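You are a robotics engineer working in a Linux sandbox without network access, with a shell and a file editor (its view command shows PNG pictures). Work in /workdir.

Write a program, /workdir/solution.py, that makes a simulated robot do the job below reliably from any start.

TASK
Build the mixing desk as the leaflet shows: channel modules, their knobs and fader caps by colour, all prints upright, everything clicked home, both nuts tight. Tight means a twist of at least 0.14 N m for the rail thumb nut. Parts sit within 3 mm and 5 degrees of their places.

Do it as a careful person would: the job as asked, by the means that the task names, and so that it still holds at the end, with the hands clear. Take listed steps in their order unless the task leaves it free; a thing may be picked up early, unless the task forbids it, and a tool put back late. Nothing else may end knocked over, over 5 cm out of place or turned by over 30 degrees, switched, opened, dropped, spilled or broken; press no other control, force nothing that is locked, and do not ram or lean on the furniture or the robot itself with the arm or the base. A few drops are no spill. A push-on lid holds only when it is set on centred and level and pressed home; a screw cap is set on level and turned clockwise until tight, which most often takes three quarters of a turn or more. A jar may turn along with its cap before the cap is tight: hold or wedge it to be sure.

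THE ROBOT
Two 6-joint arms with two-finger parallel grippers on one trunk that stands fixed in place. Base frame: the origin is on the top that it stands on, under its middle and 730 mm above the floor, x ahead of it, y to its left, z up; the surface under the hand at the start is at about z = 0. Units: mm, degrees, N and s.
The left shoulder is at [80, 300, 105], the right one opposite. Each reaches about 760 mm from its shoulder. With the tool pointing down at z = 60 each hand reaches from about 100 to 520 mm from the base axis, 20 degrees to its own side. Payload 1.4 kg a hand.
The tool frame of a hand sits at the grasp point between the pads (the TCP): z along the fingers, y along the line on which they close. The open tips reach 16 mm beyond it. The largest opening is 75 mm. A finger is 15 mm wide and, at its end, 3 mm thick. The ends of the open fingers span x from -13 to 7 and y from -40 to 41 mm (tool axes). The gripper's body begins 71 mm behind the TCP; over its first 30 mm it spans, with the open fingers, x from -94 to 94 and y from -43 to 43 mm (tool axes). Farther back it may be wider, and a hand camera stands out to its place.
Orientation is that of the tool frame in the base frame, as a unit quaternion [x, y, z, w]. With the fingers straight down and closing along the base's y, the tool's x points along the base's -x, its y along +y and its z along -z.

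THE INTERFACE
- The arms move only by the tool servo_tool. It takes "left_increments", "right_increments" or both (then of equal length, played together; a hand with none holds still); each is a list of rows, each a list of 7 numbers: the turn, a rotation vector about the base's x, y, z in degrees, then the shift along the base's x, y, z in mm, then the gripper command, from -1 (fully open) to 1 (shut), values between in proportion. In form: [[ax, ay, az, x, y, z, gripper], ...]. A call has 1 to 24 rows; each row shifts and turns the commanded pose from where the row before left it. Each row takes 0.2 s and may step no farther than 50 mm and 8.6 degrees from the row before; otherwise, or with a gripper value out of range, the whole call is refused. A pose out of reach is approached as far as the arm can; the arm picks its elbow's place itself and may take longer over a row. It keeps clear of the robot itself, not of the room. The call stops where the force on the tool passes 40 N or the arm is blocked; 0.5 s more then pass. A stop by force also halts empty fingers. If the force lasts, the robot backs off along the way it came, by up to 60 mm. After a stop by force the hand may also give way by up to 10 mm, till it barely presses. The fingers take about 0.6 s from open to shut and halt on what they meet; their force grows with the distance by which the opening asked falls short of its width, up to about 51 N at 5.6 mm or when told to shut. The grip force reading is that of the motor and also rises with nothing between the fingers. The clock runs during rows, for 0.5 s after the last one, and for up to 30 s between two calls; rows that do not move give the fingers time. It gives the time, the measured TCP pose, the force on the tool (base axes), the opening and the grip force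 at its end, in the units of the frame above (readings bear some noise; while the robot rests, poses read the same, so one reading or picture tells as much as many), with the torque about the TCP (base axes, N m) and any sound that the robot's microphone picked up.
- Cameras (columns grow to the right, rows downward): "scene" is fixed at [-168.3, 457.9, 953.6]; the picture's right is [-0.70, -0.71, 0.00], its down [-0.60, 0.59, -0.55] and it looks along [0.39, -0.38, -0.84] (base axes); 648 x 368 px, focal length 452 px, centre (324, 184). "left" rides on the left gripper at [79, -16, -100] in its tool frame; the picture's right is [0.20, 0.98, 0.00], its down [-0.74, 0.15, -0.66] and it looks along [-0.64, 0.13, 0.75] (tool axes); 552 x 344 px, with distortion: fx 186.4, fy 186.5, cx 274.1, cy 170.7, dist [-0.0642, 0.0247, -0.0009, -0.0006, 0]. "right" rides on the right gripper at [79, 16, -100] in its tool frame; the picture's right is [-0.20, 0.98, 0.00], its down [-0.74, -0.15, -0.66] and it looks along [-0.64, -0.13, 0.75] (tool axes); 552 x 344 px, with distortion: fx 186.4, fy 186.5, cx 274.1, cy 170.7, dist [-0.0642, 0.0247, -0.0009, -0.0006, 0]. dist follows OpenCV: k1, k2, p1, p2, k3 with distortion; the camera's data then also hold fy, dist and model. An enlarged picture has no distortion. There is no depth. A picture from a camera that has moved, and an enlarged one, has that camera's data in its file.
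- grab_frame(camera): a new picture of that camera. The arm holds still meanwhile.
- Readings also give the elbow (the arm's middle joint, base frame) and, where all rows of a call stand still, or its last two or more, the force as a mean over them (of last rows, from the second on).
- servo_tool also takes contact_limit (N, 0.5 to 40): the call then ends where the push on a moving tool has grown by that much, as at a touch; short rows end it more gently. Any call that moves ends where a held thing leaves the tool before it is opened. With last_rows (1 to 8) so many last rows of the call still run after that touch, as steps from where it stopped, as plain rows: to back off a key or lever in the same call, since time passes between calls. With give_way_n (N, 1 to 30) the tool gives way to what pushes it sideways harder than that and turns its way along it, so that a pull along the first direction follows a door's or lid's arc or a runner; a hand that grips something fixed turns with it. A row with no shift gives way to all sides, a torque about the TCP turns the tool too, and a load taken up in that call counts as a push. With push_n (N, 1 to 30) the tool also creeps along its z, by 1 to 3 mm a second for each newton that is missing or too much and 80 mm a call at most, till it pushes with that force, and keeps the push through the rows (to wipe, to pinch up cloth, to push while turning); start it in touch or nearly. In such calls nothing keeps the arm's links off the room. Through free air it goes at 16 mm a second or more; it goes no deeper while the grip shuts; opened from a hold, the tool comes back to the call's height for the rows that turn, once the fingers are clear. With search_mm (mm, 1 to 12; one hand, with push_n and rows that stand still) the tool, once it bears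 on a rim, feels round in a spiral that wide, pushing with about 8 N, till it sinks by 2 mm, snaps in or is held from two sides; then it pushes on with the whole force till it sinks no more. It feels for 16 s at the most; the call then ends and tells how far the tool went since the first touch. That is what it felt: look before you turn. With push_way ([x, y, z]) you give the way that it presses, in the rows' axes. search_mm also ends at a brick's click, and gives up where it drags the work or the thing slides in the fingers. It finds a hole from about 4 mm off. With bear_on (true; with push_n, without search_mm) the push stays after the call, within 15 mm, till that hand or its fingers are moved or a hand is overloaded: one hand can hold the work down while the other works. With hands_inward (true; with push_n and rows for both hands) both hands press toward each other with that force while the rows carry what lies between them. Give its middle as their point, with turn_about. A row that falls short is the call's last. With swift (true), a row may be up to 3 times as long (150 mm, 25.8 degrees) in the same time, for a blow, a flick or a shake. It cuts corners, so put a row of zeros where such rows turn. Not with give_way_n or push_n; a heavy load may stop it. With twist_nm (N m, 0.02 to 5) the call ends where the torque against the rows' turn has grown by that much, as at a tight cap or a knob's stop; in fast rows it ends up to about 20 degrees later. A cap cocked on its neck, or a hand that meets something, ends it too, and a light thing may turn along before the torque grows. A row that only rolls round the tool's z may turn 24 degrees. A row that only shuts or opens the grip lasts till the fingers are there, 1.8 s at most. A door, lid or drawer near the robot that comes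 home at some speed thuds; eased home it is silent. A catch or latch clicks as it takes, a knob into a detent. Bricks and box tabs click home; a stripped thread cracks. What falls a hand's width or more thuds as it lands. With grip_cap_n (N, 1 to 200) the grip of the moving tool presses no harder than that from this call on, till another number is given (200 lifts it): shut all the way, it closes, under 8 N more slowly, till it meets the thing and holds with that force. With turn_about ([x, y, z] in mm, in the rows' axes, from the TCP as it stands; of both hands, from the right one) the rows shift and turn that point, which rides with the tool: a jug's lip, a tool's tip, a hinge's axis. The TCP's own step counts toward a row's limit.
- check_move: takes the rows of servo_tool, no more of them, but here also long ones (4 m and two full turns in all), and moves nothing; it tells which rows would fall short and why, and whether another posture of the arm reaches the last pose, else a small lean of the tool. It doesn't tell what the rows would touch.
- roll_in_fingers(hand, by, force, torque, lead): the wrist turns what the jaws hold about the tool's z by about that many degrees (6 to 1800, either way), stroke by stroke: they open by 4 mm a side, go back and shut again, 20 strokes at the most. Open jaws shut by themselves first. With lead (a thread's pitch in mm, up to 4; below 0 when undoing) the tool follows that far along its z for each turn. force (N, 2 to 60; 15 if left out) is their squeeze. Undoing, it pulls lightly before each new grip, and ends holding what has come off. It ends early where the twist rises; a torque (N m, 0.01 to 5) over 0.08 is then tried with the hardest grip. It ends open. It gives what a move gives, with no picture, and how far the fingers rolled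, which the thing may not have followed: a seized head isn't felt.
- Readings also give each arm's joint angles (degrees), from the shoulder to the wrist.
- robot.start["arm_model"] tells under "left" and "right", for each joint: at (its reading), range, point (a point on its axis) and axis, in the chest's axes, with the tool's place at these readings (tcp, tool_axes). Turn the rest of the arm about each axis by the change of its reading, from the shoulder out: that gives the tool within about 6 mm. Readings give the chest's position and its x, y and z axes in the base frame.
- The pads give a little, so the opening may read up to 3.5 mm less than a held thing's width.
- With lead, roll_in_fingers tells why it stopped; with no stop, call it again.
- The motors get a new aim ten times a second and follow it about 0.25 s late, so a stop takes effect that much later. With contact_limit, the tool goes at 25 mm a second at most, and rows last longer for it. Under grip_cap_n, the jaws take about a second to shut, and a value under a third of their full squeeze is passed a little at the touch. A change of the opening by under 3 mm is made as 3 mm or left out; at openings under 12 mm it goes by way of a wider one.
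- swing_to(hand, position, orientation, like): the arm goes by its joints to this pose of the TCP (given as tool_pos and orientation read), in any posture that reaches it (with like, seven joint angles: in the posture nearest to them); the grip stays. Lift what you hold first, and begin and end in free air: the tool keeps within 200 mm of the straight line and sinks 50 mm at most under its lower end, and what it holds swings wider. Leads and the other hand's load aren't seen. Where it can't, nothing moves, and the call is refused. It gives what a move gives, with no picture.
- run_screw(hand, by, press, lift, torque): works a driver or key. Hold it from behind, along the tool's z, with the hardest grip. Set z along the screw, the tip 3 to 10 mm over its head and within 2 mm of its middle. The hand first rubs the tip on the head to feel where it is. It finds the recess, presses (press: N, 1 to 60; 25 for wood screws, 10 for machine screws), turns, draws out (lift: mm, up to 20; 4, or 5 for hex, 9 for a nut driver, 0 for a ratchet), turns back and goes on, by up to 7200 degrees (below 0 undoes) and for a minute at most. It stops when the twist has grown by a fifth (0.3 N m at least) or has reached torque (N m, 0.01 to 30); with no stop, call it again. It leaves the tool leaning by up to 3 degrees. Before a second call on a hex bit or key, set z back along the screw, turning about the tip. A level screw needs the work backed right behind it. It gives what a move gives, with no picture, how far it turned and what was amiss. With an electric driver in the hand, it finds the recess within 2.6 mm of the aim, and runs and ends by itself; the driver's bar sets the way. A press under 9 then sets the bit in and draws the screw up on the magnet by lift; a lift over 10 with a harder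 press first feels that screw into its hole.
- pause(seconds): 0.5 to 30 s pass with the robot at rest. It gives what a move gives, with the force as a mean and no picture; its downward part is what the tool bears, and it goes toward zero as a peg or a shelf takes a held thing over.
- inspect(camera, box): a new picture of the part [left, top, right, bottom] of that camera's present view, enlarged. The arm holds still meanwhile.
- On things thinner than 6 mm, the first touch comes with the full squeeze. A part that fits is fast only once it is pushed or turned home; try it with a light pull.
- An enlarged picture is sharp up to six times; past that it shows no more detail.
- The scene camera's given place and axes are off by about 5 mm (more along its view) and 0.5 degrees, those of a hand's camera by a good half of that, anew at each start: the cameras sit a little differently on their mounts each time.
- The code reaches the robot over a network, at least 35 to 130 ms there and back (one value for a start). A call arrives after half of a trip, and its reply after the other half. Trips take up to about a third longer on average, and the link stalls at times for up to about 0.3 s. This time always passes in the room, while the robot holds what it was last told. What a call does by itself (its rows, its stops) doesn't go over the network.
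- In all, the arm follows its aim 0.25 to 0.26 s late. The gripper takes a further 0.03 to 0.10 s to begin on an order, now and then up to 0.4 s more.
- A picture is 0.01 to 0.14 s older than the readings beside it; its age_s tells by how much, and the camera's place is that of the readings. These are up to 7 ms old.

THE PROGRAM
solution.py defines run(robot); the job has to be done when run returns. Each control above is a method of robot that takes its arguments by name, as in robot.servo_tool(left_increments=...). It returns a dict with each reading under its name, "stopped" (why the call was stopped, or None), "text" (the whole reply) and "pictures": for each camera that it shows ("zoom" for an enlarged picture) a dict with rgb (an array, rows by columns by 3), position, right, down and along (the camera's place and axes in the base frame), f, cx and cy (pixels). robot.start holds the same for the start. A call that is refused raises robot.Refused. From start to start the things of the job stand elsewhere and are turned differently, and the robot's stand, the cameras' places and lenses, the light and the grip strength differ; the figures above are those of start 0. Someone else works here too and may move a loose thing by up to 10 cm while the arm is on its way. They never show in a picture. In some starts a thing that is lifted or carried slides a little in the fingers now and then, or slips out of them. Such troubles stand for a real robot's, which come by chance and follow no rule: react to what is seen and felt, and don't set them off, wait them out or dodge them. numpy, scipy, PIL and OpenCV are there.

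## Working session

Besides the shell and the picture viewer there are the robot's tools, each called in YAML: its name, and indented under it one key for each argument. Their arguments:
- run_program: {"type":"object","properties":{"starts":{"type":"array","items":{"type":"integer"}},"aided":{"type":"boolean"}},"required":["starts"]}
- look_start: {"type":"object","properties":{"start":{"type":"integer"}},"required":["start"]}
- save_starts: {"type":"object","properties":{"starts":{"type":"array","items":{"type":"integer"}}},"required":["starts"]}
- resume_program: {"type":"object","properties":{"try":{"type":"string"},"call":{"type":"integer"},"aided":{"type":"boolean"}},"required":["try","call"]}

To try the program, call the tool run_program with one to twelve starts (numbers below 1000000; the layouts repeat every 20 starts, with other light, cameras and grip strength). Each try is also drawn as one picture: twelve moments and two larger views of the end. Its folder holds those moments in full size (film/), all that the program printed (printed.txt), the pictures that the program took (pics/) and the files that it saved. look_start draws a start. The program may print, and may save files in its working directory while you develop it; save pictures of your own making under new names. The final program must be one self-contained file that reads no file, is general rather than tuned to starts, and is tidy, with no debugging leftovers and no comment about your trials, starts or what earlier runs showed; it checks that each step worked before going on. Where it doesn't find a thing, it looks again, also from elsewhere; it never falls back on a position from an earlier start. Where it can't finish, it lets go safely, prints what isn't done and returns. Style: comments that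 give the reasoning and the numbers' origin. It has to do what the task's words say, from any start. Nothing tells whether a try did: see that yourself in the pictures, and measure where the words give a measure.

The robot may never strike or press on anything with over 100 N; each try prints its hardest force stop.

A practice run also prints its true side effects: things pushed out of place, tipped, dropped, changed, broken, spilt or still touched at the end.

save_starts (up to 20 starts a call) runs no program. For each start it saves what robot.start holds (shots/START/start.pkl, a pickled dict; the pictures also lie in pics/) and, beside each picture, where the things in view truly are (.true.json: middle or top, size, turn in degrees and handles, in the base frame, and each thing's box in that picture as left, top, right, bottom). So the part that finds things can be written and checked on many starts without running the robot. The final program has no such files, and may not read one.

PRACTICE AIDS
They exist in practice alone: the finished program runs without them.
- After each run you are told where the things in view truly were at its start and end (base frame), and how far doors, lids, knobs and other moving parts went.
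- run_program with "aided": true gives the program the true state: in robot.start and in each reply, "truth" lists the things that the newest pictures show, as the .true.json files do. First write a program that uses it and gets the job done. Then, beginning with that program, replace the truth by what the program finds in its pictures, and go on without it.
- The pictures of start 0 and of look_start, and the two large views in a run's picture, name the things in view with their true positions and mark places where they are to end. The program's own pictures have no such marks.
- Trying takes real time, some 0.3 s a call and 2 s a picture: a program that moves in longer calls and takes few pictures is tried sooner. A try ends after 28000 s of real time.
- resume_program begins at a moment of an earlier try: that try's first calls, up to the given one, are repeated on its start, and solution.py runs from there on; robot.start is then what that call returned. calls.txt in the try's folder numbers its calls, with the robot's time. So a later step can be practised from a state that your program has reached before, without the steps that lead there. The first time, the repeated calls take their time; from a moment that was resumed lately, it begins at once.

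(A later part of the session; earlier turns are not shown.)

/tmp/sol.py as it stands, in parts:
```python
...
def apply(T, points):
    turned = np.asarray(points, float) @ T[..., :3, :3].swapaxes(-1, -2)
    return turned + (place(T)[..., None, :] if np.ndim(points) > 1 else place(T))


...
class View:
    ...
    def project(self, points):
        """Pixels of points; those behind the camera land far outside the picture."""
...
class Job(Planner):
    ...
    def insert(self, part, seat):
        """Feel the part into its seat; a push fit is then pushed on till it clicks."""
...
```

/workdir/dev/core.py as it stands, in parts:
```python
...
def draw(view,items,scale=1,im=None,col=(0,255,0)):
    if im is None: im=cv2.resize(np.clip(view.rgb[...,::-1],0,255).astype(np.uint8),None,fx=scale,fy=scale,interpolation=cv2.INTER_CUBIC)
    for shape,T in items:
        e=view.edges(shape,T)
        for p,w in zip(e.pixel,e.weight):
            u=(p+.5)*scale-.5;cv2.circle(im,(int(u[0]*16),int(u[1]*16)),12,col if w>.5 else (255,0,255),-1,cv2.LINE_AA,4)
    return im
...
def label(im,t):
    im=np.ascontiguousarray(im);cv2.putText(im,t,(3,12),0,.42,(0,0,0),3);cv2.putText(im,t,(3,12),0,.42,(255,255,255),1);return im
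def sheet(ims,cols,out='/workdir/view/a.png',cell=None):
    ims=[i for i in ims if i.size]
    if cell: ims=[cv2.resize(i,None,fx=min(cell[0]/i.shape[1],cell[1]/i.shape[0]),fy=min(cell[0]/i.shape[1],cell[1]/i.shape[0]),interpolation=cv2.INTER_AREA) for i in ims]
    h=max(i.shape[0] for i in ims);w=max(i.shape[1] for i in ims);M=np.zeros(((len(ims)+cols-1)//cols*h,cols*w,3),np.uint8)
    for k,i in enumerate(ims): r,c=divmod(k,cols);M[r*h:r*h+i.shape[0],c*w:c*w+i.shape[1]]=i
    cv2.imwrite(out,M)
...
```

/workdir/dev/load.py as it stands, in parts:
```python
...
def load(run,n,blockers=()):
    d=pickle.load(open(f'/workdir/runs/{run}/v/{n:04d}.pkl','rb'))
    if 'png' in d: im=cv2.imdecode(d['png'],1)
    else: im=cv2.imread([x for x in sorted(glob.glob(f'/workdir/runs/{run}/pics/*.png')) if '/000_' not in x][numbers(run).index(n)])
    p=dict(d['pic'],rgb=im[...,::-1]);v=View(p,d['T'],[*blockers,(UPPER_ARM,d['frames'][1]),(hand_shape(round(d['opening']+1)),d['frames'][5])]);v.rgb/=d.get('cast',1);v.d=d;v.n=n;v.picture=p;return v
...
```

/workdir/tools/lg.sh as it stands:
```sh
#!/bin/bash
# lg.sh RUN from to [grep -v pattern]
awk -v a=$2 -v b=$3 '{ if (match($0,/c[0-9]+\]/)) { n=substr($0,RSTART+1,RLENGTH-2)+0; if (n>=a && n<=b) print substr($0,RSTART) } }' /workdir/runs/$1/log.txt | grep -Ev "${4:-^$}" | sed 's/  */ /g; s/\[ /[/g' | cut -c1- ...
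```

run_program:
  starts: [62,63,64,65,67,68,69,70,72,75,76,79]

```text
start 62: the program ran to its end; ended at 1501 s after 1156 calls; force stops 0; side effects: none; picture: runs/026_start62/film.png
truly, at the start (base frame, mm): module clamp rail middle [139.0, -117.0, 10.0], turned 104.0 degrees; red channel module middle [429.0, 246.0, 34.0], turned -90.0 degrees; red channel knob middle [195.0, -301.0, 9.0], turned 89.0 degrees; red fader cap middle [231.0, 37.0, 18.0], turned 164.0 degrees; green channel module middle [429.0, 307.0, 34.0], turned -90.0 degrees; yellow channel module middle [429.0, 124.0, 34.0], turned -90.0 degrees; green channel knob middle [233.0, -232.0, 19.0], turned 2.0 degrees; green fader cap middle [187.0, 160.0, 8.0], turned -177.0 degrees; yellow fader cap middle [267.0, 354.0, 8.0], turned 171.0 degrees; blue channel module middle [429.0, 185.0, 34.0], turned -90.0 degrees; blue fader cap middle [248.0, 208.0, 18.0], turned 47.0 degrees; rail thumb nut middle [403.0, -275.0, 18.0], turned -90.0 degrees; rail thumb nut middle [430.0, -328.0, 18.0], turned 130.0 degrees; level meter module middle [483.0, -283.0, 29.0], turned -90.0 degrees; plug-in battery pack middle [380.0, -340.0, 29.0], turned 89.0 degrees; stub aerial middle [403.0, -395.0, 59.0], turned -90.0 degrees
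truly, at the end (base frame, mm): module clamp rail middle [416.0, -40.0, 66.0], turned 90.0 degrees; red channel module middle [354.0, 37.0, 59.0], turned -90.0 degrees; red channel knob middle [378.0, 37.0, 78.0], turned -105.0 degrees; red fader cap middle [316.0, 37.0, 77.0], turned -90.0 degrees; green channel module middle [355.0, -67.0, 59.0], turned -90.0 degrees; yellow channel module middle [355.0, -15.0, 59.0], turned -90.0 degrees; green channel knob middle [378.0, -67.0, 78.0], turned -8.0 degrees; green fader cap middle [316.0, -67.0, 77.0], turned 91.0 degrees; yellow fader cap middle [316.0, -15.0, 77.0], turned 90.0 degrees; blue channel module middle [355.0, -119.0, 59.0], turned -90.0 degrees; blue channel knob middle [378.0, -119.0, 78.0], turned 44.0 degrees; blue fader cap middle [316.0, -119.0, 77.0], turned -90.0 degrees; yellow channel knob middle [378.0, -15.0, 78.0], turned 96.0 degrees; rail thumb nut middle [416.0, 11.0, 83.0], turned -136.0 degrees; rail thumb nut middle [417.0, -93.0, 83.0], turned -32.0 degrees; level meter module middle [451.0, -180.0, 54.0], turned -90.0 degrees
red module: it is no longer where it was
red knob: it is not to be seen between the fingers
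The desk is built.

start 63: the program ran to its end; ended at 1859 s after 1513 calls; force stops 0; side effects: none; picture: runs/026_start63/film.png
truly, at the start (base frame, mm): module clamp rail middle [139.0, -91.0, 10.0], turned -69.0 degrees; red channel module middle [429.0, 246.0, 34.0], turned -90.0 degrees; red channel knob middle [273.0, -313.0, 19.0], turned -90.0 degrees; red fader cap middle [271.0, 114.0, 18.0], turned -17.0 degrees; green channel module middle [406.0, 335.0, 26.0], turned 90.0 degrees; yellow channel module middle [429.0, 124.0, 34.0], turned -90.0 degrees; green fader cap middle [316.0, 174.0, 18.0], turned 153.0 degrees; yellow fader cap middle [293.0, 307.0, 18.0], turned -95.0 degrees; blue channel module middle [429.0, 185.0, 34.0], turned -90.0 degrees; blue channel knob middle [189.0, -354.0, 9.0], turned 90.0 degrees; blue fader cap middle [233.0, 289.0, 18.0], turned -107.0 degrees; yellow channel knob middle [213.0, -411.0, 19.0], turned 47.0 degrees; rail thumb nut middle [403.0, -275.0, 18.0], turned -90.0 degrees; rail thumb nut middle [403.0, -335.0, 18.0], turned -90.0 degrees; level meter module middle [483.0, -283.0, 29.0], turned -90.0 degrees; plug-in battery pack middle [468.0, -354.0, 30.0], turned -156.0 degrees
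truly, at the end (base frame, mm): module clamp rail middle [429.0, -60.0, 66.0], turned -93.0 degrees; red channel module middle [371.0, 20.0, 59.0], turned -93.0 degrees; red channel knob middle [394.0, 19.0, 78.0], turned 177.0 degrees; red fader cap middle [273.0, 114.0, 18.0], turned -17.0 degrees; green channel module middle [366.0, -83.0, 59.0], turned -93.0 degrees; yellow channel module middle [369.0, -32.0, 59.0], turned -93.0 degrees; green channel knob middle [234.0, -263.0, 19.0], turned -116.0 degrees; green fader cap middle [318.0, 174.0, 18.0], turned 153.0 degrees; yellow fader cap middle [295.0, 307.0, 18.0], turned -95.0 degrees; blue channel module middle [364.0, -135.0, 59.0], turned -93.0 degrees; blue channel knob middle [189.0, -354.0, 9.0], turned 90.0 degrees; blue fader cap middle [235.0, 289.0, 18.0], turned -107.0 degrees; yellow channel knob middle [119.0, -628.0, 9.0], turned 56.0 degrees; rail thumb nut middle [431.0, -9.0, 83.0], turned 94.0 degrees; rail thumb nut middle [426.0, -112.0, 83.0], turned -130.0 degrees; level meter module middle [484.0, -282.0, 29.0], turned -90.0 degrees
yellow knob: the right arm cannot reach
yellow knob: it does not go in
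yellow knob: it is no longer where it was
yellow knob: it does not go in
yellow knob: it does not go in
SKIP yellow knob
TIME CAP

start 64: the program ran to its end; ended at 1973 s after 1560 calls; force stops 0; side effects: none; picture: runs/026_start64/film.png
truly, at the start (base frame, mm): module clamp rail middle [171.0, 12.0, 9.0], turned 77.0 degrees; red channel module middle [429.0, 346.0, 34.0], turned -90.0 degrees; red channel knob middle [248.0, -195.0, 19.0], turned 155.0 degrees; red fader cap middle [193.0, 178.0, 8.0], turned -108.0 degrees; green channel module middle [429.0, 407.0, 34.0], turned -90.0 degrees; yellow channel module middle [429.0, 224.0, 34.0], turned -90.0 degrees; green fader cap middle [219.0, 239.0, 18.0], turned 40.0 degrees; yellow fader cap middle [221.0, 407.0, 18.0], turned 133.0 degrees; blue channel module middle [429.0, 285.0, 34.0], turned -90.0 degrees; blue channel knob middle [197.0, -248.0, 9.0], turned -170.0 degrees; blue fader cap middle [219.0, 365.0, 18.0], turned -142.0 degrees; yellow channel knob middle [207.0, -339.0, 9.0], turned 155.0 degrees; rail thumb nut middle [403.0, -175.0, 18.0], turned -90.0 degrees; rail thumb nut middle [438.0, -238.0, 18.0], turned -120.0 degrees; level meter module middle [483.0, -183.0, 29.0], turned -90.0 degrees; plug-in battery pack middle [538.0, -264.0, 29.0], turned 98.0 degrees
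truly, at the end (base frame, mm): module clamp rail middle [419.0, 96.0, 66.0], turned -91.0 degrees; red channel module middle [357.0, 174.0, 59.0], turned -90.0 degrees; red channel knob middle [222.0, 563.0, 9.0], turned 87.0 degrees; red fader cap middle [193.0, 178.0, 8.0], turned -108.0 degrees; green channel module middle [358.0, 70.0, 59.0], turned -90.0 degrees; yellow channel module middle [357.0, 122.0, 59.0], turned -90.0 degrees; green channel knob middle [166.0, -165.0, 9.0], turned 117.0 degrees; green fader cap middle [222.0, 248.0, 18.0], turned 40.0 degrees; yellow fader cap middle [225.0, 416.0, 18.0], turned 132.0 degrees; blue channel module middle [357.0, 18.0, 59.0], turned -90.0 degrees; blue channel knob middle [197.0, -248.0, 9.0], turned -170.0 degrees; blue fader cap middle [223.0, 374.0, 18.0], turned -143.0 degrees; rail thumb nut middle [420.0, 148.0, 83.0], turned 67.0 degrees; rail thumb nut middle [419.0, 44.0, 83.0], turned 0.0 degrees; level meter module middle [484.0, -175.0, 29.0], turned -90.0 degrees; plug-in battery pack middle [530.0, -257.0, 26.0], turned 97.0 degrees
rail: it is no longer where it was
right nut: it is no longer where it was
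red knob: it does not go in
red knob: it does not go in
red knob: it does not go in
red knob: it does not go in
TIME CAP

start 65: the program ran to its end; ended at 1396 s after 1048 calls; force stops 0; side effects: none; picture: runs/026_start65/film.png
truly, at the start (base frame, mm): module clamp rail middle [169.0, 7.0, 16.0], turned 58.0 degrees; red channel module middle [429.0, 346.0, 34.0], turned -90.0 degrees; red channel knob middle [266.0, -191.0, 19.0], turned -59.0 degrees; red fader cap middle [210.0, 202.0, 18.0], turned 55.0 degrees; green channel module middle [429.0, 407.0, 34.0], turned -90.0 degrees; yellow channel module middle [429.0, 224.0, 34.0], turned -90.0 degrees; green channel knob middle [196.0, -113.0, 9.0], turned 46.0 degrees; green fader cap middle [215.0, 300.0, 18.0], turned -166.0 degrees; yellow fader cap middle [199.0, 419.0, 14.0], turned -127.0 degrees; blue channel module middle [429.0, 285.0, 34.0], turned -90.0 degrees; blue channel knob middle [295.0, -260.0, 19.0], turned 99.0 degrees; blue fader cap middle [185.0, 360.0, 8.0], turned 45.0 degrees; yellow channel knob middle [295.0, -303.0, 19.0], turned 83.0 degrees; rail thumb nut middle [416.0, -157.0, 18.0], turned -133.0 degrees; rail thumb nut middle [383.0, -250.0, 18.0], turned 156.0 degrees; level meter module middle [483.0, -183.0, 29.0], turned -90.0 degrees
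truly, at the end (base frame, mm): module clamp rail middle [413.0, 61.0, 66.0], turned 91.0 degrees; red channel module middle [350.0, 137.0, 59.0], turned -89.0 degrees; red channel knob middle [373.0, 137.0, 78.0], turned -18.0 degrees; red fader cap middle [311.0, 136.0, 77.0], turned -89.0 degrees; green channel module middle [351.0, 33.0, 59.0], turned -89.0 degrees; yellow channel module middle [351.0, 85.0, 59.0], turned -89.0 degrees; green channel knob middle [374.0, 33.0, 78.0], turned -54.0 degrees; green fader cap middle [312.0, 32.0, 77.0], turned 91.0 degrees; yellow fader cap middle [312.0, 84.0, 77.0], turned 91.0 degrees; blue channel module middle [353.0, -19.0, 59.0], turned -89.0 degrees; blue channel knob middle [376.0, -19.0, 78.0], turned 128.0 degrees; yellow channel knob middle [374.0, 85.0, 78.0], turned -77.0 degrees; rail thumb nut middle [413.0, 112.0, 83.0], turned 17.0 degrees; rail thumb nut middle [414.0, 8.0, 83.0], turned 29.0 degrees; level meter module middle [449.0, -79.0, 54.0], turned -89.0 degrees; plug-in battery pack middle [461.0, 56.0, 56.0], turned -89.0 degrees
yellow knob: the right arm cannot reach
meter: it is no longer where it was
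The desk is built.

start 67: the program ran to its end; ended at 1970 s after 1624 calls; force stops 0; side effects: none; picture: runs/026_start67/film.png
truly, at the start (base frame, mm): module clamp rail middle [129.0, 89.0, 17.0], turned -122.0 degrees; red channel module middle [379.0, 396.0, 34.0], turned -90.0 degrees; red channel knob middle [161.0, -160.0, 19.0], turned 45.0 degrees; red fader cap middle [148.0, 211.0, 14.0], turned -75.0 degrees; green channel module middle [379.0, 457.0, 34.0], turned -90.0 degrees; yellow channel module middle [379.0, 274.0, 34.0], turned -90.0 degrees; green channel knob middle [142.0, -71.0, 9.0], turned -89.0 degrees; yellow fader cap middle [244.0, 488.0, 14.0], turned -26.0 degrees; blue channel module middle [379.0, 335.0, 34.0], turned -90.0 degrees; blue channel knob middle [215.0, -178.0, 19.0], turned -142.0 degrees; blue fader cap middle [213.0, 404.0, 18.0], turned 34.0 degrees; yellow channel knob middle [165.0, -257.0, 19.0], turned -20.0 degrees; rail thumb nut middle [395.0, -122.0, 18.0], turned 128.0 degrees; rail thumb nut middle [388.0, -164.0, 18.0], turned 160.0 degrees; level meter module middle [477.0, -148.0, 25.0], turned 173.0 degrees; plug-in battery pack middle [500.0, -264.0, 29.0], turned -127.0 degrees
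truly, at the end (base frame, mm): module clamp rail middle [288.0, 73.0, 66.0], turned -70.0 degrees; red channel module middle [204.0, 124.0, 59.0], turned -70.0 degrees; green channel module middle [239.0, 27.0, 59.0], turned -70.0 degrees; yellow channel module middle [221.0, 75.0, 59.0], turned -70.0 degrees; green channel knob middle [142.0, -71.0, 9.0], turned -89.0 degrees; green fader cap middle [265.0, 313.0, 18.0], turned 37.0 degrees; yellow fader cap middle [243.0, 489.0, 14.0], turned -26.0 degrees; blue channel module middle [256.0, -22.0, 59.0], turned -70.0 degrees; blue channel knob middle [215.0, -179.0, 19.0], turned -141.0 degrees; blue fader cap middle [213.0, 403.0, 18.0], turned 34.0 degrees; rail thumb nut middle [306.0, 23.0, 83.0], turned -34.0 degrees; level meter module middle [477.0, -149.0, 25.0], turned 173.0 degrees; plug-in battery pack middle [500.0, -265.0, 29.0], turned -127.0 degrees; stub aerial middle [353.0, -246.0, 59.0], turned -90.0 degrees; headphone level knob middle [289.0, -138.0, 19.0], turned -88.0 degrees; large master knob middle [314.0, -197.0, 20.0], turned 164.0 degrees
right nut: the right arm was stopped: stopped in row 4 (right hand): the held thing left the tool; the command
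yellow knob: the right arm cannot reach
yellow knob: it is not to be found
yellow knob: it is not to be found
yellow knob: it is not to be found
TIME CAP

start 68: the program ran to its end; ended at 1808 s after 1262 calls; force stops 0; side effects: none; picture: runs/026_start68/film.png
truly, at the start (base frame, mm): module clamp rail middle [179.0, -20.0, 10.0], turned 89.0 degrees; red channel module middle [429.0, 246.0, 34.0], turned -90.0 degrees; red channel knob middle [299.0, -307.0, 19.0], turned 109.0 degrees; green channel module middle [421.0, 331.0, 27.0], turned 67.0 degrees; yellow channel module middle [429.0, 124.0, 34.0], turned -90.0 degrees; green channel knob middle [227.0, -210.0, 19.0], turned 117.0 degrees; green fader cap middle [220.0, 202.0, 18.0], turned -130.0 degrees; yellow fader cap middle [257.0, 320.0, 18.0], turned 175.0 degrees; blue channel module middle [429.0, 185.0, 34.0], turned -90.0 degrees; blue channel knob middle [224.0, -327.0, 19.0], turned 48.0 degrees; blue fader cap middle [293.0, 246.0, 18.0], turned -100.0 degrees; yellow channel knob middle [193.0, -388.0, 9.0], turned 91.0 degrees; rail thumb nut middle [403.0, -275.0, 18.0], turned -90.0 degrees; rail thumb nut middle [432.0, -326.0, 18.0], turned -94.0 degrees; level meter module middle [483.0, -283.0, 29.0], turned -90.0 degrees; plug-in battery pack middle [477.0, -356.0, 30.0], turned -91.0 degrees
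truly, at the end (base frame, mm): module clamp rail middle [416.0, -40.0, 66.0], turned 90.0 degrees; red channel module middle [354.0, 37.0, 59.0], turned -90.0 degrees; red channel knob middle [377.0, 37.0, 78.0], turned 45.0 degrees; red fader cap middle [315.0, 37.0, 77.0], turned -90.0 degrees; green channel module middle [355.0, -67.0, 59.0], turned -90.0 degrees; yellow channel module middle [355.0, -15.0, 59.0], turned -90.0 degrees; green channel knob middle [378.0, -67.0, 78.0], turned 111.0 degrees; green fader cap middle [316.0, -67.0, 77.0], turned -89.0 degrees; yellow fader cap middle [316.0, -15.0, 77.0], turned -90.0 degrees; blue channel module middle [355.0, -119.0, 59.0], turned -90.0 degrees; blue channel knob middle [378.0, -119.0, 78.0], turned 90.0 degrees; blue fader cap middle [316.0, -119.0, 77.0], turned 89.0 degrees; yellow channel knob middle [378.0, -15.0, 78.0], turned 135.0 degrees; rail thumb nut middle [416.0, 11.0, 83.0], turned 147.0 degrees; rail thumb nut middle [416.0, -93.0, 83.0], turned 91.0 degrees; level meter module middle [451.0, -180.0, 55.0], turned -90.0 degrees
The desk is built.

start 69: the program ran to its end; ended at 2057 s after 1423 calls; force stops 1, the hardest at 42 N; side effects: none; picture: runs/026_start69/film.png
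truly, at the start (base frame, mm): module clamp rail middle [193.0, 60.0, 10.0], turned -87.0 degrees; red channel module middle [429.0, 446.0, 34.0], turned -90.0 degrees; red channel knob middle [193.0, -121.0, 9.0], turned 94.0 degrees; red fader cap middle [322.0, 308.0, 18.0], turned 113.0 degrees; green channel module middle [407.0, 544.0, 25.0], turned 90.0 degrees; yellow channel module middle [429.0, 324.0, 34.0], turned -90.0 degrees; green channel knob middle [260.0, -51.0, 19.0], turned -67.0 degrees; green fader cap middle [308.0, 394.0, 18.0], turned -21.0 degrees; blue channel module middle [429.0, 385.0, 34.0], turned -90.0 degrees; blue channel knob middle [228.0, -149.0, 19.0], turned 101.0 degrees; blue fader cap middle [229.0, 415.0, 18.0], turned 38.0 degrees; yellow channel knob middle [239.0, -198.0, 19.0], turned -88.0 degrees; rail thumb nut middle [403.0, -75.0, 18.0], turned -90.0 degrees; rail thumb nut middle [380.0, -115.0, 18.0], turned -83.0 degrees; level meter module middle [483.0, -83.0, 29.0], turned -90.0 degrees; plug-in battery pack middle [558.0, -136.0, 29.0], turned 130.0 degrees
truly, at the end (base frame, mm): module clamp rail middle [413.0, 162.0, 66.0], turned 91.0 degrees; red channel module middle [350.0, 239.0, 59.0], turned -89.0 degrees; red channel knob middle [373.0, 239.0, 78.0], turned 31.0 degrees; red fader cap middle [311.0, 238.0, 77.0], turned -88.0 degrees; green channel module middle [352.0, 135.0, 59.0], turned -89.0 degrees; yellow channel module middle [351.0, 187.0, 59.0], turned -89.0 degrees; green channel knob middle [375.0, 135.0, 78.0], turned 161.0 degrees; green fader cap middle [313.0, 134.0, 77.0], turned -89.0 degrees; yellow fader cap middle [312.0, 186.0, 77.0], turned -88.0 degrees; blue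 channel module middle [353.0, 83.0, 59.0], turned -89.0 degrees; blue channel knob middle [376.0, 83.0, 78.0], turned 101.0 degrees; blue fader cap middle [314.0, 82.0, 77.0], turned -89.0 degrees; yellow channel knob middle [374.0, 187.0, 78.0], turned -6.0 degrees; rail thumb nut middle [413.0, 214.0, 83.0], turned -58.0 degrees; rail thumb nut middle [414.0, 110.0, 83.0], turned 30.0 degrees; level meter module middle [451.0, 23.0, 54.0], turned -89.0 degrees
blue module: it is no longer where it was
yellow knob: the left arm was stopped: stopped in row 2 (left hand): the force on the tool passed its limit at
aerial: it does not go in
aerial: its place stays unclear
aerial: it is not to be seen between the fingers
TIME CAP

start 70: the program ran to its end; ended at 2067 s after 1506 calls; force stops 0; side effects: none; picture: runs/026_start70/film.png
truly, at the start (base frame, mm): module clamp rail middle [152.0, -71.0, 10.0], turned -93.0 degrees; red channel module middle [429.0, 146.0, 34.0], turned -90.0 degrees; red channel knob middle [216.0, -436.0, 19.0], turned -135.0 degrees; red fader cap middle [261.0, 17.0, 18.0], turned 21.0 degrees; green channel module middle [416.0, 225.0, 32.0], turned -66.0 degrees; yellow channel module middle [429.0, 24.0, 34.0], turned -90.0 degrees; green channel knob middle [210.0, -388.0, 19.0], turned -79.0 degrees; green fader cap middle [227.0, 56.0, 18.0], turned -5.0 degrees; yellow fader cap middle [246.0, 198.0, 18.0], turned -165.0 degrees; blue channel module middle [429.0, 85.0, 34.0], turned -90.0 degrees; blue channel knob middle [273.0, -460.0, 19.0], turned -90.0 degrees; blue fader cap middle [200.0, 135.0, 15.0], turned -114.0 degrees; yellow channel knob middle [217.0, -520.0, 19.0], turned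 133.0 degrees; rail thumb nut middle [400.0, -364.0, 18.0], turned -2.0 degrees; rail thumb nut middle [402.0, -422.0, 18.0], turned 32.0 degrees; level meter module middle [471.0, -384.0, 29.0], turned 52.0 degrees
truly, at the end (base frame, mm): module clamp rail middle [415.0, -140.0, 66.0], turned 90.0 degrees; red channel module middle [354.0, -63.0, 59.0], turned -90.0 degrees; red channel knob middle [377.0, -63.0, 78.0], turned -21.0 degrees; red fader cap middle [315.0, -63.0, 77.0], turned -91.0 degrees; green channel module middle [354.0, -167.0, 59.0], turned -90.0 degrees; yellow channel module middle [355.0, -115.0, 59.0], turned -90.0 degrees; green channel knob middle [377.0, -167.0, 78.0], turned -12.0 degrees; green fader cap middle [227.0, 56.0, 18.0], turned -5.0 degrees; blue channel module middle [354.0, -219.0, 59.0], turned -90.0 degrees; blue channel knob middle [378.0, -219.0, 78.0], turned -178.0 degrees; blue fader cap middle [199.0, 135.0, 14.0], turned -113.0 degrees; yellow channel knob middle [378.0, -115.0, 78.0], turned -148.0 degrees; rail thumb nut middle [416.0, -89.0, 83.0], turned -146.0 degrees; rail thumb nut middle [416.0, -193.0, 83.0], turned -155.0 degrees; level meter module middle [471.0, -384.0, 29.0], turned 52.0 degrees; plug-in battery pack middle [571.0, -509.0, 29.0], turned -144.0 degrees
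yellow fader cap: the left arm cannot reach
yellow fader cap: it is not to be found
yellow fader cap: it is not to be found
yellow fader cap: it is not to be found
TIME CAP

start 72: the program ran to its end; ended at 1629 s after 1285 calls; force stops 0; side effects: none; picture: runs/026_start72/film.png
truly, at the start (base frame, mm): module clamp rail middle [140.0, 55.0, 18.0], turned 117.0 degrees; red channel module middle [379.0, 396.0, 34.0], turned -90.0 degrees; red channel knob middle [249.0, -179.0, 19.0], turned 60.0 degrees; red fader cap middle [193.0, 209.0, 18.0], turned 174.0 degrees; green channel module middle [379.0, 457.0, 34.0], turned -90.0 degrees; yellow channel module middle [379.0, 274.0, 34.0], turned -90.0 degrees; green channel knob middle [182.0, -82.0, 19.0], turned 80.0 degrees; green fader cap middle [200.0, 357.0, 18.0], turned -102.0 degrees; blue channel module middle [379.0, 335.0, 34.0], turned -90.0 degrees; blue fader cap middle [175.0, 404.0, 18.0], turned 6.0 degrees; yellow channel knob middle [226.0, -293.0, 9.0], turned 161.0 degrees; rail thumb nut middle [389.0, -109.0, 18.0], turned 86.0 degrees; rail thumb nut middle [407.0, -192.0, 18.0], turned 155.0 degrees; level meter module middle [433.0, -133.0, 29.0], turned -90.0 degrees; plug-in battery pack middle [495.0, -252.0, 29.0], turned 121.0 degrees; stub aerial middle [353.0, -245.0, 59.0], turned -90.0 degrees
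truly, at the end (base frame, mm): module clamp rail middle [367.0, 110.0, 66.0], turned -91.0 degrees; red channel module middle [306.0, 188.0, 59.0], turned -91.0 degrees; red channel knob middle [329.0, 188.0, 78.0], turned -55.0 degrees; red fader cap middle [267.0, 189.0, 77.0], turned 91.0 degrees; green channel module middle [305.0, 84.0, 59.0], turned -91.0 degrees; yellow channel module middle [306.0, 136.0, 59.0], turned -91.0 degrees; green channel knob middle [328.0, 84.0, 78.0], turned -28.0 degrees; green fader cap middle [266.0, 85.0, 77.0], turned -91.0 degrees; yellow fader cap middle [267.0, 137.0, 77.0], turned 89.0 degrees; blue channel module middle [305.0, 32.0, 59.0], turned -91.0 degrees; blue channel knob middle [328.0, 32.0, 78.0], turned -174.0 degrees; blue fader cap middle [266.0, 33.0, 77.0], turned -95.0 degrees; yellow channel knob middle [329.0, 136.0, 78.0], turned 77.0 degrees; rail thumb nut middle [368.0, 161.0, 83.0], turned 157.0 degrees; rail thumb nut middle [367.0, 57.0, 83.0], turned -59.0 degrees; level meter module middle [400.0, -30.0, 54.0], turned -91.0 degrees
yellow knob: the right arm cannot reach
red fader cap: it does not go in
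red fader cap: it does not go in
yellow fader cap: it is no longer where it was
The desk is built.

start 75: the program ran to its end; ended at 2015 s after 1670 calls; force stops 0; side effects: none; picture: runs/026_start75/film.png
truly, at the start (base frame, mm): module clamp rail middle [194.0, -40.0, 17.0], turned -105.0 degrees; red channel module middle [429.0, 246.0, 34.0], turned -90.0 degrees; red channel knob middle [237.0, -290.0, 19.0], turned 31.0 degrees; red fader cap middle [224.0, 85.0, 18.0], turned 64.0 degrees; green channel module middle [429.0, 307.0, 34.0], turned -90.0 degrees; yellow channel module middle [429.0, 124.0, 34.0], turned -90.0 degrees; green channel knob middle [273.0, -266.0, 19.0], turned -90.0 degrees; green fader cap middle [277.0, 185.0, 18.0], turned -152.0 degrees; yellow fader cap middle [262.0, 283.0, 18.0], turned -94.0 degrees; blue channel module middle [429.0, 185.0, 34.0], turned -90.0 degrees; blue channel knob middle [282.0, -354.0, 19.0], turned -88.0 degrees; blue fader cap middle [225.0, 232.0, 18.0], turned -4.0 degrees; yellow channel knob middle [283.0, -439.0, 9.0], turned 40.0 degrees; rail thumb nut middle [384.0, -294.0, 18.0], turned -144.0 degrees; rail thumb nut middle [428.0, -327.0, 18.0], turned 129.0 degrees; level meter module middle [483.0, -283.0, 29.0], turned -90.0 degrees
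truly, at the end (base frame, mm): module clamp rail middle [411.0, -20.0, 66.0], turned -86.0 degrees; red channel module middle [343.0, 52.0, 59.0], turned -86.0 degrees; red channel knob middle [366.0, 54.0, 78.0], turned -67.0 degrees; red fader cap middle [304.0, 49.0, 77.0], turned 92.0 degrees; green channel module middle [351.0, -51.0, 59.0], turned -86.0 degrees; yellow channel module middle [348.0, 0.0, 59.0], turned -86.0 degrees; green channel knob middle [375.0, -50.0, 78.0], turned 153.0 degrees; green fader cap middle [313.0, -54.0, 77.0], turned 94.0 degrees; yellow fader cap middle [309.0, -2.0, 77.0], turned -86.0 degrees; blue channel module middle [355.0, -103.0, 59.0], turned -86.0 degrees; blue channel knob middle [378.0, -102.0, 78.0], turned -96.0 degrees; blue fader cap middle [316.0, -106.0, 77.0], turned 94.0 degrees; yellow channel knob middle [371.0, 2.0, 78.0], turned 56.0 degrees; rail thumb nut middle [407.0, 31.0, 83.0], turned 98.0 degrees; rail thumb nut middle [414.0, -73.0, 83.0], turned -78.0 degrees; level meter module middle [375.0, -284.0, 25.0], turned 60.0 degrees
red module: it is no longer where it was
yellow module: it is no longer where it was
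green module: it is no longer where it was
red fader cap: it is no longer where it was
red fader cap: it does not go in
meter: it does not go in
meter: it does not go in
meter: it does not go in
TIME CAP

start 76: the program ran to its end; ended at 2100 s after 1693 calls; force stops 1, the hardest at 46 N; side effects: none; picture: runs/026_start76/film.png
truly, at the start (base frame, mm): module clamp rail middle [180.0, -123.0, 17.0], turned -131.0 degrees; red channel module middle [429.0, 246.0, 34.0], turned -90.0 degrees; red channel knob middle [195.0, -328.0, 9.0], turned -86.0 degrees; green channel module middle [429.0, 307.0, 34.0], turned -90.0 degrees; yellow channel module middle [429.0, 124.0, 34.0], turned -90.0 degrees; green channel knob middle [199.0, -266.0, 9.0], turned 20.0 degrees; green fader cap middle [199.0, 229.0, 14.0], turned -55.0 degrees; yellow fader cap middle [295.0, 287.0, 18.0], turned 4.0 degrees; blue channel module middle [429.0, 185.0, 34.0], turned -90.0 degrees; blue channel knob middle [273.0, -360.0, 19.0], turned -90.0 degrees; blue fader cap middle [293.0, 246.0, 18.0], turned -100.0 degrees; yellow channel knob middle [230.0, -416.0, 19.0], turned 82.0 degrees; rail thumb nut middle [370.0, -254.0, 18.0], turned 0.0 degrees; rail thumb nut middle [411.0, -359.0, 18.0], turned -135.0 degrees; level meter module middle [448.0, -282.0, 25.0], turned -135.0 degrees; plug-in battery pack middle [563.0, -466.0, 17.0], turned 43.0 degrees
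truly, at the end (base frame, mm): module clamp rail middle [440.0, -78.0, 66.0], turned -97.0 degrees; red channel module middle [388.0, 6.0, 59.0], turned -97.0 degrees; red channel knob middle [411.0, 3.0, 78.0], turned 118.0 degrees; red fader cap middle [349.0, 11.0, 77.0], turned 81.0 degrees; green channel module middle [375.0, -97.0, 59.0], turned -97.0 degrees; yellow channel module middle [382.0, -45.0, 59.0], turned -97.0 degrees; green channel knob middle [398.0, -100.0, 78.0], turned -178.0 degrees; green fader cap middle [337.0, -92.0, 77.0], turned 82.0 degrees; yellow fader cap middle [343.0, -40.0, 77.0], turned 82.0 degrees; blue channel module middle [369.0, -149.0, 59.0], turned -97.0 degrees; blue channel knob middle [391.0, -152.0, 78.0], turned 148.0 degrees; blue fader cap middle [330.0, -144.0, 77.0], turned 81.0 degrees; yellow channel knob middle [405.0, -49.0, 78.0], turned 136.0 degrees; rail thumb nut middle [433.0, -131.0, 83.0], turned 23.0 degrees; rail thumb nut middle [446.0, -28.0, 83.0], turned 161.0 degrees; level meter module middle [455.0, -222.0, 54.0], turned -97.0 degrees
green module: it is no longer where it was
rail: the right arm was stopped: stopped in row 5 (right hand): the held thing left the tool; the commanded po
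red knob: it is not to be seen between the fingers
battery: the right arm was stopped: stopped in row 13 (right hand): the held thing left the tool; the commande
aerial: the right arm was stopped: stopped in row 2 (right hand): the force on the tool passed its limit at 46
aerial: it is not to be seen between the fingers
TIME CAP

start 79: the program ran to its end; ended at 1667 s after 1184 calls; force stops 1, the hardest at 40 N; side effects: none; picture: runs/026_start79/film.png
truly, at the start (base frame, mm): module clamp rail middle [113.0, -58.0, 10.0], turned 86.0 degrees; red channel module middle [379.0, 246.0, 34.0], turned -90.0 degrees; red channel knob middle [186.0, -309.0, 19.0], turned 67.0 degrees; red fader cap middle [243.0, 124.0, 18.0], turned -82.0 degrees; green channel module middle [379.0, 307.0, 34.0], turned -90.0 degrees; yellow channel module middle [379.0, 124.0, 34.0], turned -90.0 degrees; green fader cap middle [142.0, 166.0, 8.0], turned 30.0 degrees; yellow fader cap middle [223.0, 355.0, 8.0], turned -86.0 degrees; blue channel module middle [379.0, 185.0, 34.0], turned -90.0 degrees; blue channel knob middle [145.0, -349.0, 9.0], turned -77.0 degrees; yellow channel knob middle [253.0, -428.0, 19.0], turned -62.0 degrees; rail thumb nut middle [353.0, -275.0, 18.0], turned -90.0 degrees; rail thumb nut middle [379.0, -312.0, 18.0], turned 178.0 degrees; level meter module middle [433.0, -283.0, 29.0], turned -90.0 degrees; plug-in battery pack middle [474.0, -413.0, 26.0], turned -58.0 degrees; stub aerial middle [353.0, -395.0, 59.0], turned -90.0 degrees
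truly, at the end (base frame, mm): module clamp rail middle [366.0, -40.0, 66.0], turned 90.0 degrees; red channel module middle [304.0, 37.0, 59.0], turned -90.0 degrees; red channel knob middle [327.0, 37.0, 78.0], turned -19.0 degrees; red fader cap middle [265.0, 37.0, 77.0], turned -90.0 degrees; green channel module middle [305.0, -67.0, 59.0], turned -90.0 degrees; yellow channel module middle [305.0, -15.0, 59.0], turned -90.0 degrees; green channel knob middle [328.0, -67.0, 78.0], turned -136.0 degrees; green fader cap middle [266.0, -67.0, 77.0], turned 90.0 degrees; yellow fader cap middle [266.0, -15.0, 77.0], turned 90.0 degrees; blue channel module middle [305.0, -119.0, 59.0], turned -90.0 degrees; blue channel knob middle [181.0, -602.0, 9.0], turned 36.0 degrees; blue fader cap middle [266.0, -119.0, 77.0], turned 90.0 degrees; yellow channel knob middle [328.0, -15.0, 78.0], turned 153.0 degrees; rail thumb nut middle [366.0, 11.0, 83.0], turned 65.0 degrees; rail thumb nut middle [367.0, -93.0, 83.0], turned -164.0 degrees; level meter module middle [401.0, -180.0, 54.0], turned -90.0 degrees
yellow module: the left arm was stopped: stopped in row 4 (left hand): the held thing left the tool; the comma
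blue knob: it is no longer where it was
blue knob: it is no longer where it was
blue knob: it is no longer where it was
blue knob: it is not to be seen between the fingers
blue knob: the right arm was stopped: stopped in row 5 (right hand): the force on the tool passed its limit at
SKIP blue knob
green fader cap: its place stays unclear
green fader cap: its place stays unclear
blue fader cap: no hand can get at it
The desk is built.
```

```bash
cd /workdir; python tools/summ.py 026_start67 026_start64 026_start63 | cut -c1-230
```

```text
== 026_start67
333s c124 redM L0.0/0 S1 - +-6.4:19 (0.80 -0.2,0.1,0.2 t0.5)
386s c148 yellowM L0.6/0 S0 - +-6.1:20 (0.83 -0.6,-0.1,0.9 t0.6)
430s c171 greenM L0.6/0 S0 - +-6.2:18 (0.81 -0.3,0.,0.2 t0.4)
477s c195 blueM L0.6/0 S0 - +-6.1:16 (0.81 -0.2,-0.1,1.1 t0.1)
524s c218 rail L0.5/8 S10 - (0.89 -0.4,-0.2,-0.3 t0.6)
565s c247 left nut L2.7/20 S20 - (0.73 0.8,-0.2,6. t1.4) str21 (0.83 0.9,-0.5,5.7 t0.5) wwwwwwwww W0.32 (0.77 0.5,-0.7,-0.5 t1.4)
855s c326 right nut R1.3/20 !the right arm was stopped: stopped in row 4 (
876s c338 right nut R1.0/20 S20 - (0.84 0.9,-0.4,5.8 t0.6) str20 (0.84 0.5,-0.3,5.3 t0.8) wwwwwwwwww W0.38 (0.71 0.4,-0.5,-0.6 t0.7)
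1312s c441 red knob L0.0/1 S0 - +-1.7:16 (0.72 -0.4,0.2,0.6 t2.4)
1381s c469 yellow knob R1.3/20' S19 -------------- !the right arm cannot reach PUT -
1987s c715 yellow knob !it is not to be found
2376s c956 yellow knob !it is not to be found
2828s c1224 yellow knob !it is not to be found
3234s c1494 yellow knob !PRINT TIME CAP
== 026_start64
729s c190 redM L0.0/0 S1 - +-5.8:18 (0.83 -0.2,-0.1,0.3 t0.2)
774s c218 yellowM L0.7/0 S0 - +-5.5:17 (0.88 -0.5,-0.5,0.6 t1.2)
813s c242 greenM L0.8/11 S10 - +-5.3:17 (0.80 0.2,0.2,0.4 t0.8)
858s c268 blueM L0.9/11' S10 - +-6.6:17 (0.80 -1.1,0.,1.5 t0.4)
912s c294 rail L14.9/1 PUT -
951s c315 rail L0.6/10 !it is no longer where it was
962s c323 rail L0.6/10 S10 - (0.97 -1.3,-1.4,0.6 t3.3)
1031s c362 left nut R4.5/30 S30 - (0.73 1.,-0.3,6. t0.4) str15 (0.79 1.1,0.1,5.7 t0.8) wwwwwwwwwwwwww W0.34 (0.88 1.,0.1,-0.5 t1.6)
1445s c469 right nut R1.1/20 !it is no longer where it was
1458s c475 right nut R1.2/19 S19 --- (0.77 0.2,-0.3,6.3 t0.7) str12 (0.83 -0.2,-0.5,5.7 t0.3) wwwwwwwwwwwwwwwww W0.31 (0.87 0.1,-0.2,-1.1 t0.7)
1879s c615 red knob L1.9/19 S20 ---------------- !it does not go in PUT -
2303s c824 red knob L0.0/1 S0 ---------------- !it does not go in PUT -
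2676s c1045 red knob L0.6/1 S0 ---------------- !it does not go in PUT -
3176s c1346 red knob L0.7/9 S10 ---------------- !it does not go in PUT - !PRINT TIME CAP
== 026_start63
603s c166 redM L0.8/0' S1 - +-5.7:15 (0.74 -0.,-0.1,0.6 t0.5)
659s c200 yellowM L0.8/9 S11 - +-8.0:11 (0.80 0.1,-0.,0.8 t0.8)
706s c231 greenM L13.0/7' PUT -
740s c253 greenM R8.1/39' S19 --- +-7.4:24 (0.78 0.3,0.1,0.7 t1.2)
829s c297 blueM L3.2/30' S30 - +-8.3:20 (0.70 1.3,0.4,-0.4 t0.7)
900s c328 rail R1.7/20 S20 - (0.93 -0.2,-1.1,1.8 t0.9)
970s c362 left nut R1.2/20' S19 - (0.83 0.6,-0.4,6. t1.2) str13 (0.81 -0.3,0.2,5.6 t0.1) wwwwwwwwwwwwwwww W0.31 (0.79 -0.3,-0.1,-0.2 t0.7)
1444s c471 right nut R0.2/10 S11 - (0.73 -1.2,-0.3,6.1 t1.1) str17 (0.73 -1.1,-0.2,6. t0.4) wwwwwwwwwwww W0.34 (0.68 -0.7,-0.8,0.4 t1.0)
1801s c562 red knob R0.4/9 S10 ------- +-11.5:12 (0.72 -1.1,0.1,1. t2.5)
1979s c645 yellow knob R0.2/10' S9 --------- !the right arm cannot reach PUT -
2306s c800 yellow knob R0.2/9 S9 ----------------- !it does not go in PUT -
2835s c1067 yellow knob R0.4/10 !it is no longer where it was
2847s c1077 yellow knob R1.4/20' S19 ---------------- !it does not go in PUT -
3167s c1277 yellow knob R0.7/10 S10 ---------------- !it does not go in PUT - !PRINT SKIP yellow knob !PRINT TIME CAP
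```

```bash
cd /workdir; tools/lg.sh 026_start67 469 640 'load' | sed 's/\. / /g' | cut -c1-135 | head -75
```

```text
c469] snapshot 469 yellow knob
c469] choose yellow knob right cost 1.3 lean 20 w 17.0 hold [-3.6 -2.1 19.4] 20
c472] study yellow knob 472 True [-164.8 -331.9 -27.7] tilt 0.4 ev [118 31.]
c472] choose yellow knob right cost 1.3 lean 20 w 17.0 hold [2.9 2.9 19.4] 20
c475] study yellow knob 475 True [-164.5 -333.2 -27.5] tilt 0.7 ev [180 53.]
c480] SEAT yellow knob lean 19 q [70 45 55 73 21 -108.]
c482] desk 482 0.79 2372 [-0 0 -0.2 1.5 -1.2 0.1]
c482] at [-3.3 1.2 24 ] tilt [0.3 2.8] feet F [-1.34 -1.36 -1.4 ]
c484] desk 484 0.78 2179 [0.1 -0.1 0.2 -2.1 1.5 0.7]
c484] at [3.5 -2.5 12.2] tilt [-1.2 -1.7] feet F [0.79 3.08 0.4 ]
c486] desk 486 0.79 2242 [0 0 -0.2 0.9 -0.6 -0.1]
c486] at [-0.3 0.2 15.4] tilt [0.3 1.4] feet F [0.45 1.79 1.2 ]
c491] press False -0.9:2 -1.1:5 -1.6:6 -2.1:8 side [0.5 -0.7]
c492] desk 492 0.81 2270 [-0.1 0.1 -0.2 1.1 -0.9 -2 ]
c492] at [0.7 -0.1 11.1] tilt [0 -1.8] feet F [-2.6 -0.02 8.1 ]
c496] slide [-1.1 0.1] -1.0,0.2,0.1 -1.8,0.6,0.2 -3.2,1.8,-0.3 -0.3,-0.1,-0.3
c500] press False -0.5:11 -0.9:13 -1.2:12 -1.6:14 side [-0.5 -0.1]
c501] desk 501 0.80 2149 [-0.1 0.2 0 -0.2 -0.3 -1.7]
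c501] at [0.5 -0.1 10.8] tilt [0.2 -3.2] feet F [-6.4 0.09 13.8 ]
c503] desk 503 0.79 2326 [0.1 -0.1 0.2 -0.9 1.3 2.6]
c503] at [-0.3 -0.1 6.5] tilt [0.4 -0.9] feet F [-0.34 -1.49 -0.6 ]
c505] desk 505 0.80 2364 [0.1 -0.1 -0 0.1 -0.1 0.4]
c505] at [-0.6 1.5 18 ] tilt [3.6 2 ] feet F [-0.06 -1.9 -0.9 ]
c507] desk 507 0.82 2175 [-0.1 0 -0.1 0 -0.5 -0.4]
c507] at [0.1 2.7 17.3] tilt [3 -1.7] feet F [-0.46 -1.89 1.4 ]
c509] desk 509 0.82 2360 [-0 0 -0.1 0.7 -0.9 -0.4]
c509] at [-0.1 3 17.3] tilt [1.1 -0.9] feet F [-1.34 -1.26 2.7 ]
c511] desk 511 0.82 2373 [-0.1 0 -0.1 0.1 -0.6 -0.3]
c511] at [0.2 3.1 17.2] tilt [0.7 -1.7] feet F [-1.08 4.03 7.8 ]
c513] desk 513 0.82 2362 [-0.2 0.1 0 -0.2 -0.8 -0.9]
c513] at [0.2 3 17.1] tilt [0.2 0.1] feet F [-4.09 0.52 7.6 ]
c515] desk 515 0.82 2385 [-0.2 0.1 -0.1 -0 -0.5 -0.5]
c515] at [0.1 3 17.1] tilt [0.7 -0.5] feet F [-3.83 2.51 12.1 ]
c517] desk 517 0.82 2381 [-0.1 0.1 0 -0.1 -0.1 -0.4]
c517] at [0.3 2.9 17.1] tilt [0.7 -1.2] feet F [-4.47 0.93 12.6 ]
c519] press False side [0 0.]
c520] desk 520 0.82 2283 [0 0.1 0 -0.3 -0.4 -0.2]
c520] at [1.4 1.3 9.7] tilt [0.2 0.6] feet F [-3.07 4.59 14.6 ]
c525] slide [-2.2 -1.2] -0.4,0.0,-0.3 -0.6,0.1,-0.6 -0.9,0.2,-0.5 -1.4,0.0,-0.4 0.0,-0.1,-0.6
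c527] press False -0.4:12 -0.9:15 side [-0.3 0.1]
c528] desk 528 0.82 2284 [-0.1 0.1 0 -0.2 0.1 -0.4]
c528] at [1.6 1.2 9.6] tilt [0.8 0.4] feet F [-4.2 3.62 15.3 ]
c530] desk 530 0.80 2235 [0.2 -0.1 0.1 -0.2 0.2 1.8]
c530] at [1.9 1.2 10.3] tilt [0.8 1.8] feet F [-0.39 0.31 1.8 ]
c532] desk 532 0.80 2231 [0.1 -0.1 0.3 -2.1 1.5 1.2]
c532] at [1.7 1.2 10.2] tilt [0.4 1.3] feet F [1.59 3.15 3.1 ]
c534] desk 534 0.82 2253 [-0 -0.1 0.1 -0.5 0.4 0.6]
c534] at [1.6 1.2 10.3] tilt [0.4 0.1] feet F [4.68 2.66 0.1 ]
c536] desk 536 0.83 2259 [0.1 -0.1 0 -0.4 0.2 0.5]
c536] at [1.6 1.2 10.5] tilt [0.2 0.1] feet F [5.42 0.54 -4.9 ]
c538] desk 538 0.82 2257 [0 -0 0.1 -0.1 0.2 0.6]
c538] at [1.6 1.2 10.5] tilt [0.1 0.1] feet F [8.47 5.55 -4 ]
c540] desk 540 0.82 2275 [-0 0 0.2 -1.3 0 0.7]
c540] at [1.5 1.2 10.5] tilt [0.2 -0.1] feet F [10.08 6.11 -6.8 ]
c542] desk 542 0.79 2339 [0.1 -0 1 -4.8 -1.4 0.4]
c542] at [1.6 1.2 10.7] tilt [0.1 0.8] feet F [8.21 7.16 -8.8 ]
c544] desk 544 0.77 2285 [-0 -0.1 1.1 -5.2 -1.7 0.3]
c544] at [1.5 1.3 10.7] tilt [-0.4 1.4] feet F [8.5 6.65 -9.2 ]
c553] press False -1.1:-4 -1.9:-2 -2.4:2 -2.8:4 -3.2:5 -3.4:6 -3.8:8 side [2.3 -1.9]
c554] desk 554 0.79 2120 [-0.2 0.1 0.8 -2.4 -3.7 -3.7]
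c554] at [1.6 1.3 10.9] tilt [-0.9 -2.3] feet F [-2.28 4.07 7.7 ]
c559] slide [-2.3 -1.3] -0.2,0.0,0.1 -0.7,-0.1,0.1 -1.1,0.0,0.2 -1.9,0.4,0.2 0.0,0.0,-0.0
c563] press False -0.7:10 -1.2:9 -1.8:13 -2.3:15 side [-0 -0.6]
c564] desk 564 0.80 2101 [-0.2 0.1 -0 -0.1 -0.5 -2 ]
c564] at [2.1 1.2 10.6] tilt [-0.6 -3.6] feet F [-6.19 3.78 15.1 ]
c566] desk 566 0.81 2159 [0.2 -0.1 0.2 -0.2 0.6 2 ]
c566] at [2 1.2 10.7] tilt [-0.4 -1.8] feet F [-0.21 -0.39 1.7 ]
c568] desk 568 0.82 2110 [0 -0 0.1 -0.5 0.3 0.9]
c568] at [2.1 1.2 10.6] tilt [-0.2 -0.6] feet F [1.76 5.45 -0.4 ]
c570] desk 570 0.81 2278 [0 -0 0.2 -2 1.5 0.8]
c570] at [2 1.2 10.6] tilt [0.5 -0 ] feet F [3.99 6.49 -2.5 ]
c572] desk 572 0.82 2244 [0 -0 0.1 -0.5 0.3 0.2]
c572] at [1.9 1.2 10.7] tilt [0.3 0.4] feet F [4.58 2.77 -6.5 ]
c574] desk 574 0.82 2296 [0 -0 0.2 -1.7 -0.1 0.5]
c574] at [1.9 1.2 10.8] tilt [0.2 0.6] feet F [6.85 1.6 -8.3 ]
```

```bash
cd /workdir; tools/lg.sh 026_start67 476 545 | grep -E 'load' | sed 's/\. / /g' | cut -c1-100 | head -24; cat > dev/zs.py <<'E'
"""zs.py RUN n n ..: crops about the fingertips"""
import sys;sys.path.insert(0,'/workdir/dev')
from load import *
run=sys.argv[1];ims=[]
for n in sys.argv[2:]:
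    v=load(run,int(n));u=(v.project(apply(v.d['frames'][5],(0,0,14)))*3).astype(int);im=draw(v,[],3);r=int(3*32*v.focal[0]/135)
    im=cv2.copyMakeBorder(im,r,r,r,r,0)[u[1]:u[1]+2*r,u[0]:u[0]+2*r];ims.append(label(cv2.resize(im,(300,300),interpolation=cv2.INTER_AREA),n))
sheet(ims,5)
E
python dev/zs.py 026_start67 480 486 492 501 503 505 517 520 544 574
```

```text
c480] load 480 0.71 130 open 16.7 [0.3 0.3 0.2 -0.3 0.1 -0.1]
c482] load 482 0.61 127 open 16.7 [0.6 -2.1 0.2 -0.2 0.3 -0.6]
c484] load 484 0.59 122 open 16.7 [-0.5 -0.1 -0.2 0.1 0.6 -0.4]
c486] load 486 0.60 125 open 16.7 [0.2 -2.2 0.1 -0 0.4 -0.9]
c492] load 492 0.62 129 open 16.7 [0.3 -1.5 0.1 0.1 0.2 -1.1]
c501] load 501 0.62 127 open 16.7 [0 -0.1 0 0 0.1 -0.1]
c503] load 503 0.67 125 open 16.7 [0 -0.3 0 0 0.2 0 ]
c505] load 505 0.76 129 open 16.7 [0 0 0 -0 -0 0.]
c507] load 507 0.80 131 open 16.7 [2 1.7 1.3 0.1 -0.4 0.2]
c509] load 509 0.79 129 open 16.7 [2.2 1.6 1.4 0.2 -0.4 -0 ]
c511] load 511 0.79 130 open 16.7 [2.4 2.6 1.3 0.3 -0.4 0.1]
c513] load 513 0.80 129 open 16.7 [2 1.6 1.2 0.2 -0.4 0 ]
c515] load 515 0.81 130 open 16.7 [2.3 1.5 1.3 0.2 -0.4 0 ]
c517] load 517 0.82 130 open 16.7 [2.2 2 1.3 0.2 -0.4 0 ]
c520] load 520 0.79 131 open 16.7 [2.1 1.1 1.4 0.5 -0.3 -0.3]
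c528] load 528 0.77 133 open 16.7 [0 0.1 -0 0 -0 0.1]
c530] load 530 0.79 133 open 16.7 [0 0.1 -0 -0 0 0 ]
c532] load 532 0.79 133 open 16.7 [-0 0 -0 -0.1 -0 0 ]
c534] load 534 0.77 133 open 16.7 [0 0.1 -0 -0 -0 0.1]
c536] load 536 0.77 133 open 16.7 [0.1 0.1 0 -0 -0 0.1]
c538] load 538 0.77 133 open 16.7 [-0 0 -0 -0.1 -0 0.1]
c540] load 540 0.77 133 open 16.7 [0 0.1 -0 -0 0 0.1]
c542] load 542 0.78 133 open 16.7 [-0 -0 -0 -0.1 -0 0 ]
c544] load 544 0.77 133 open 16.7 [0 -0.1 -0 -0.1 0 0.1]
```

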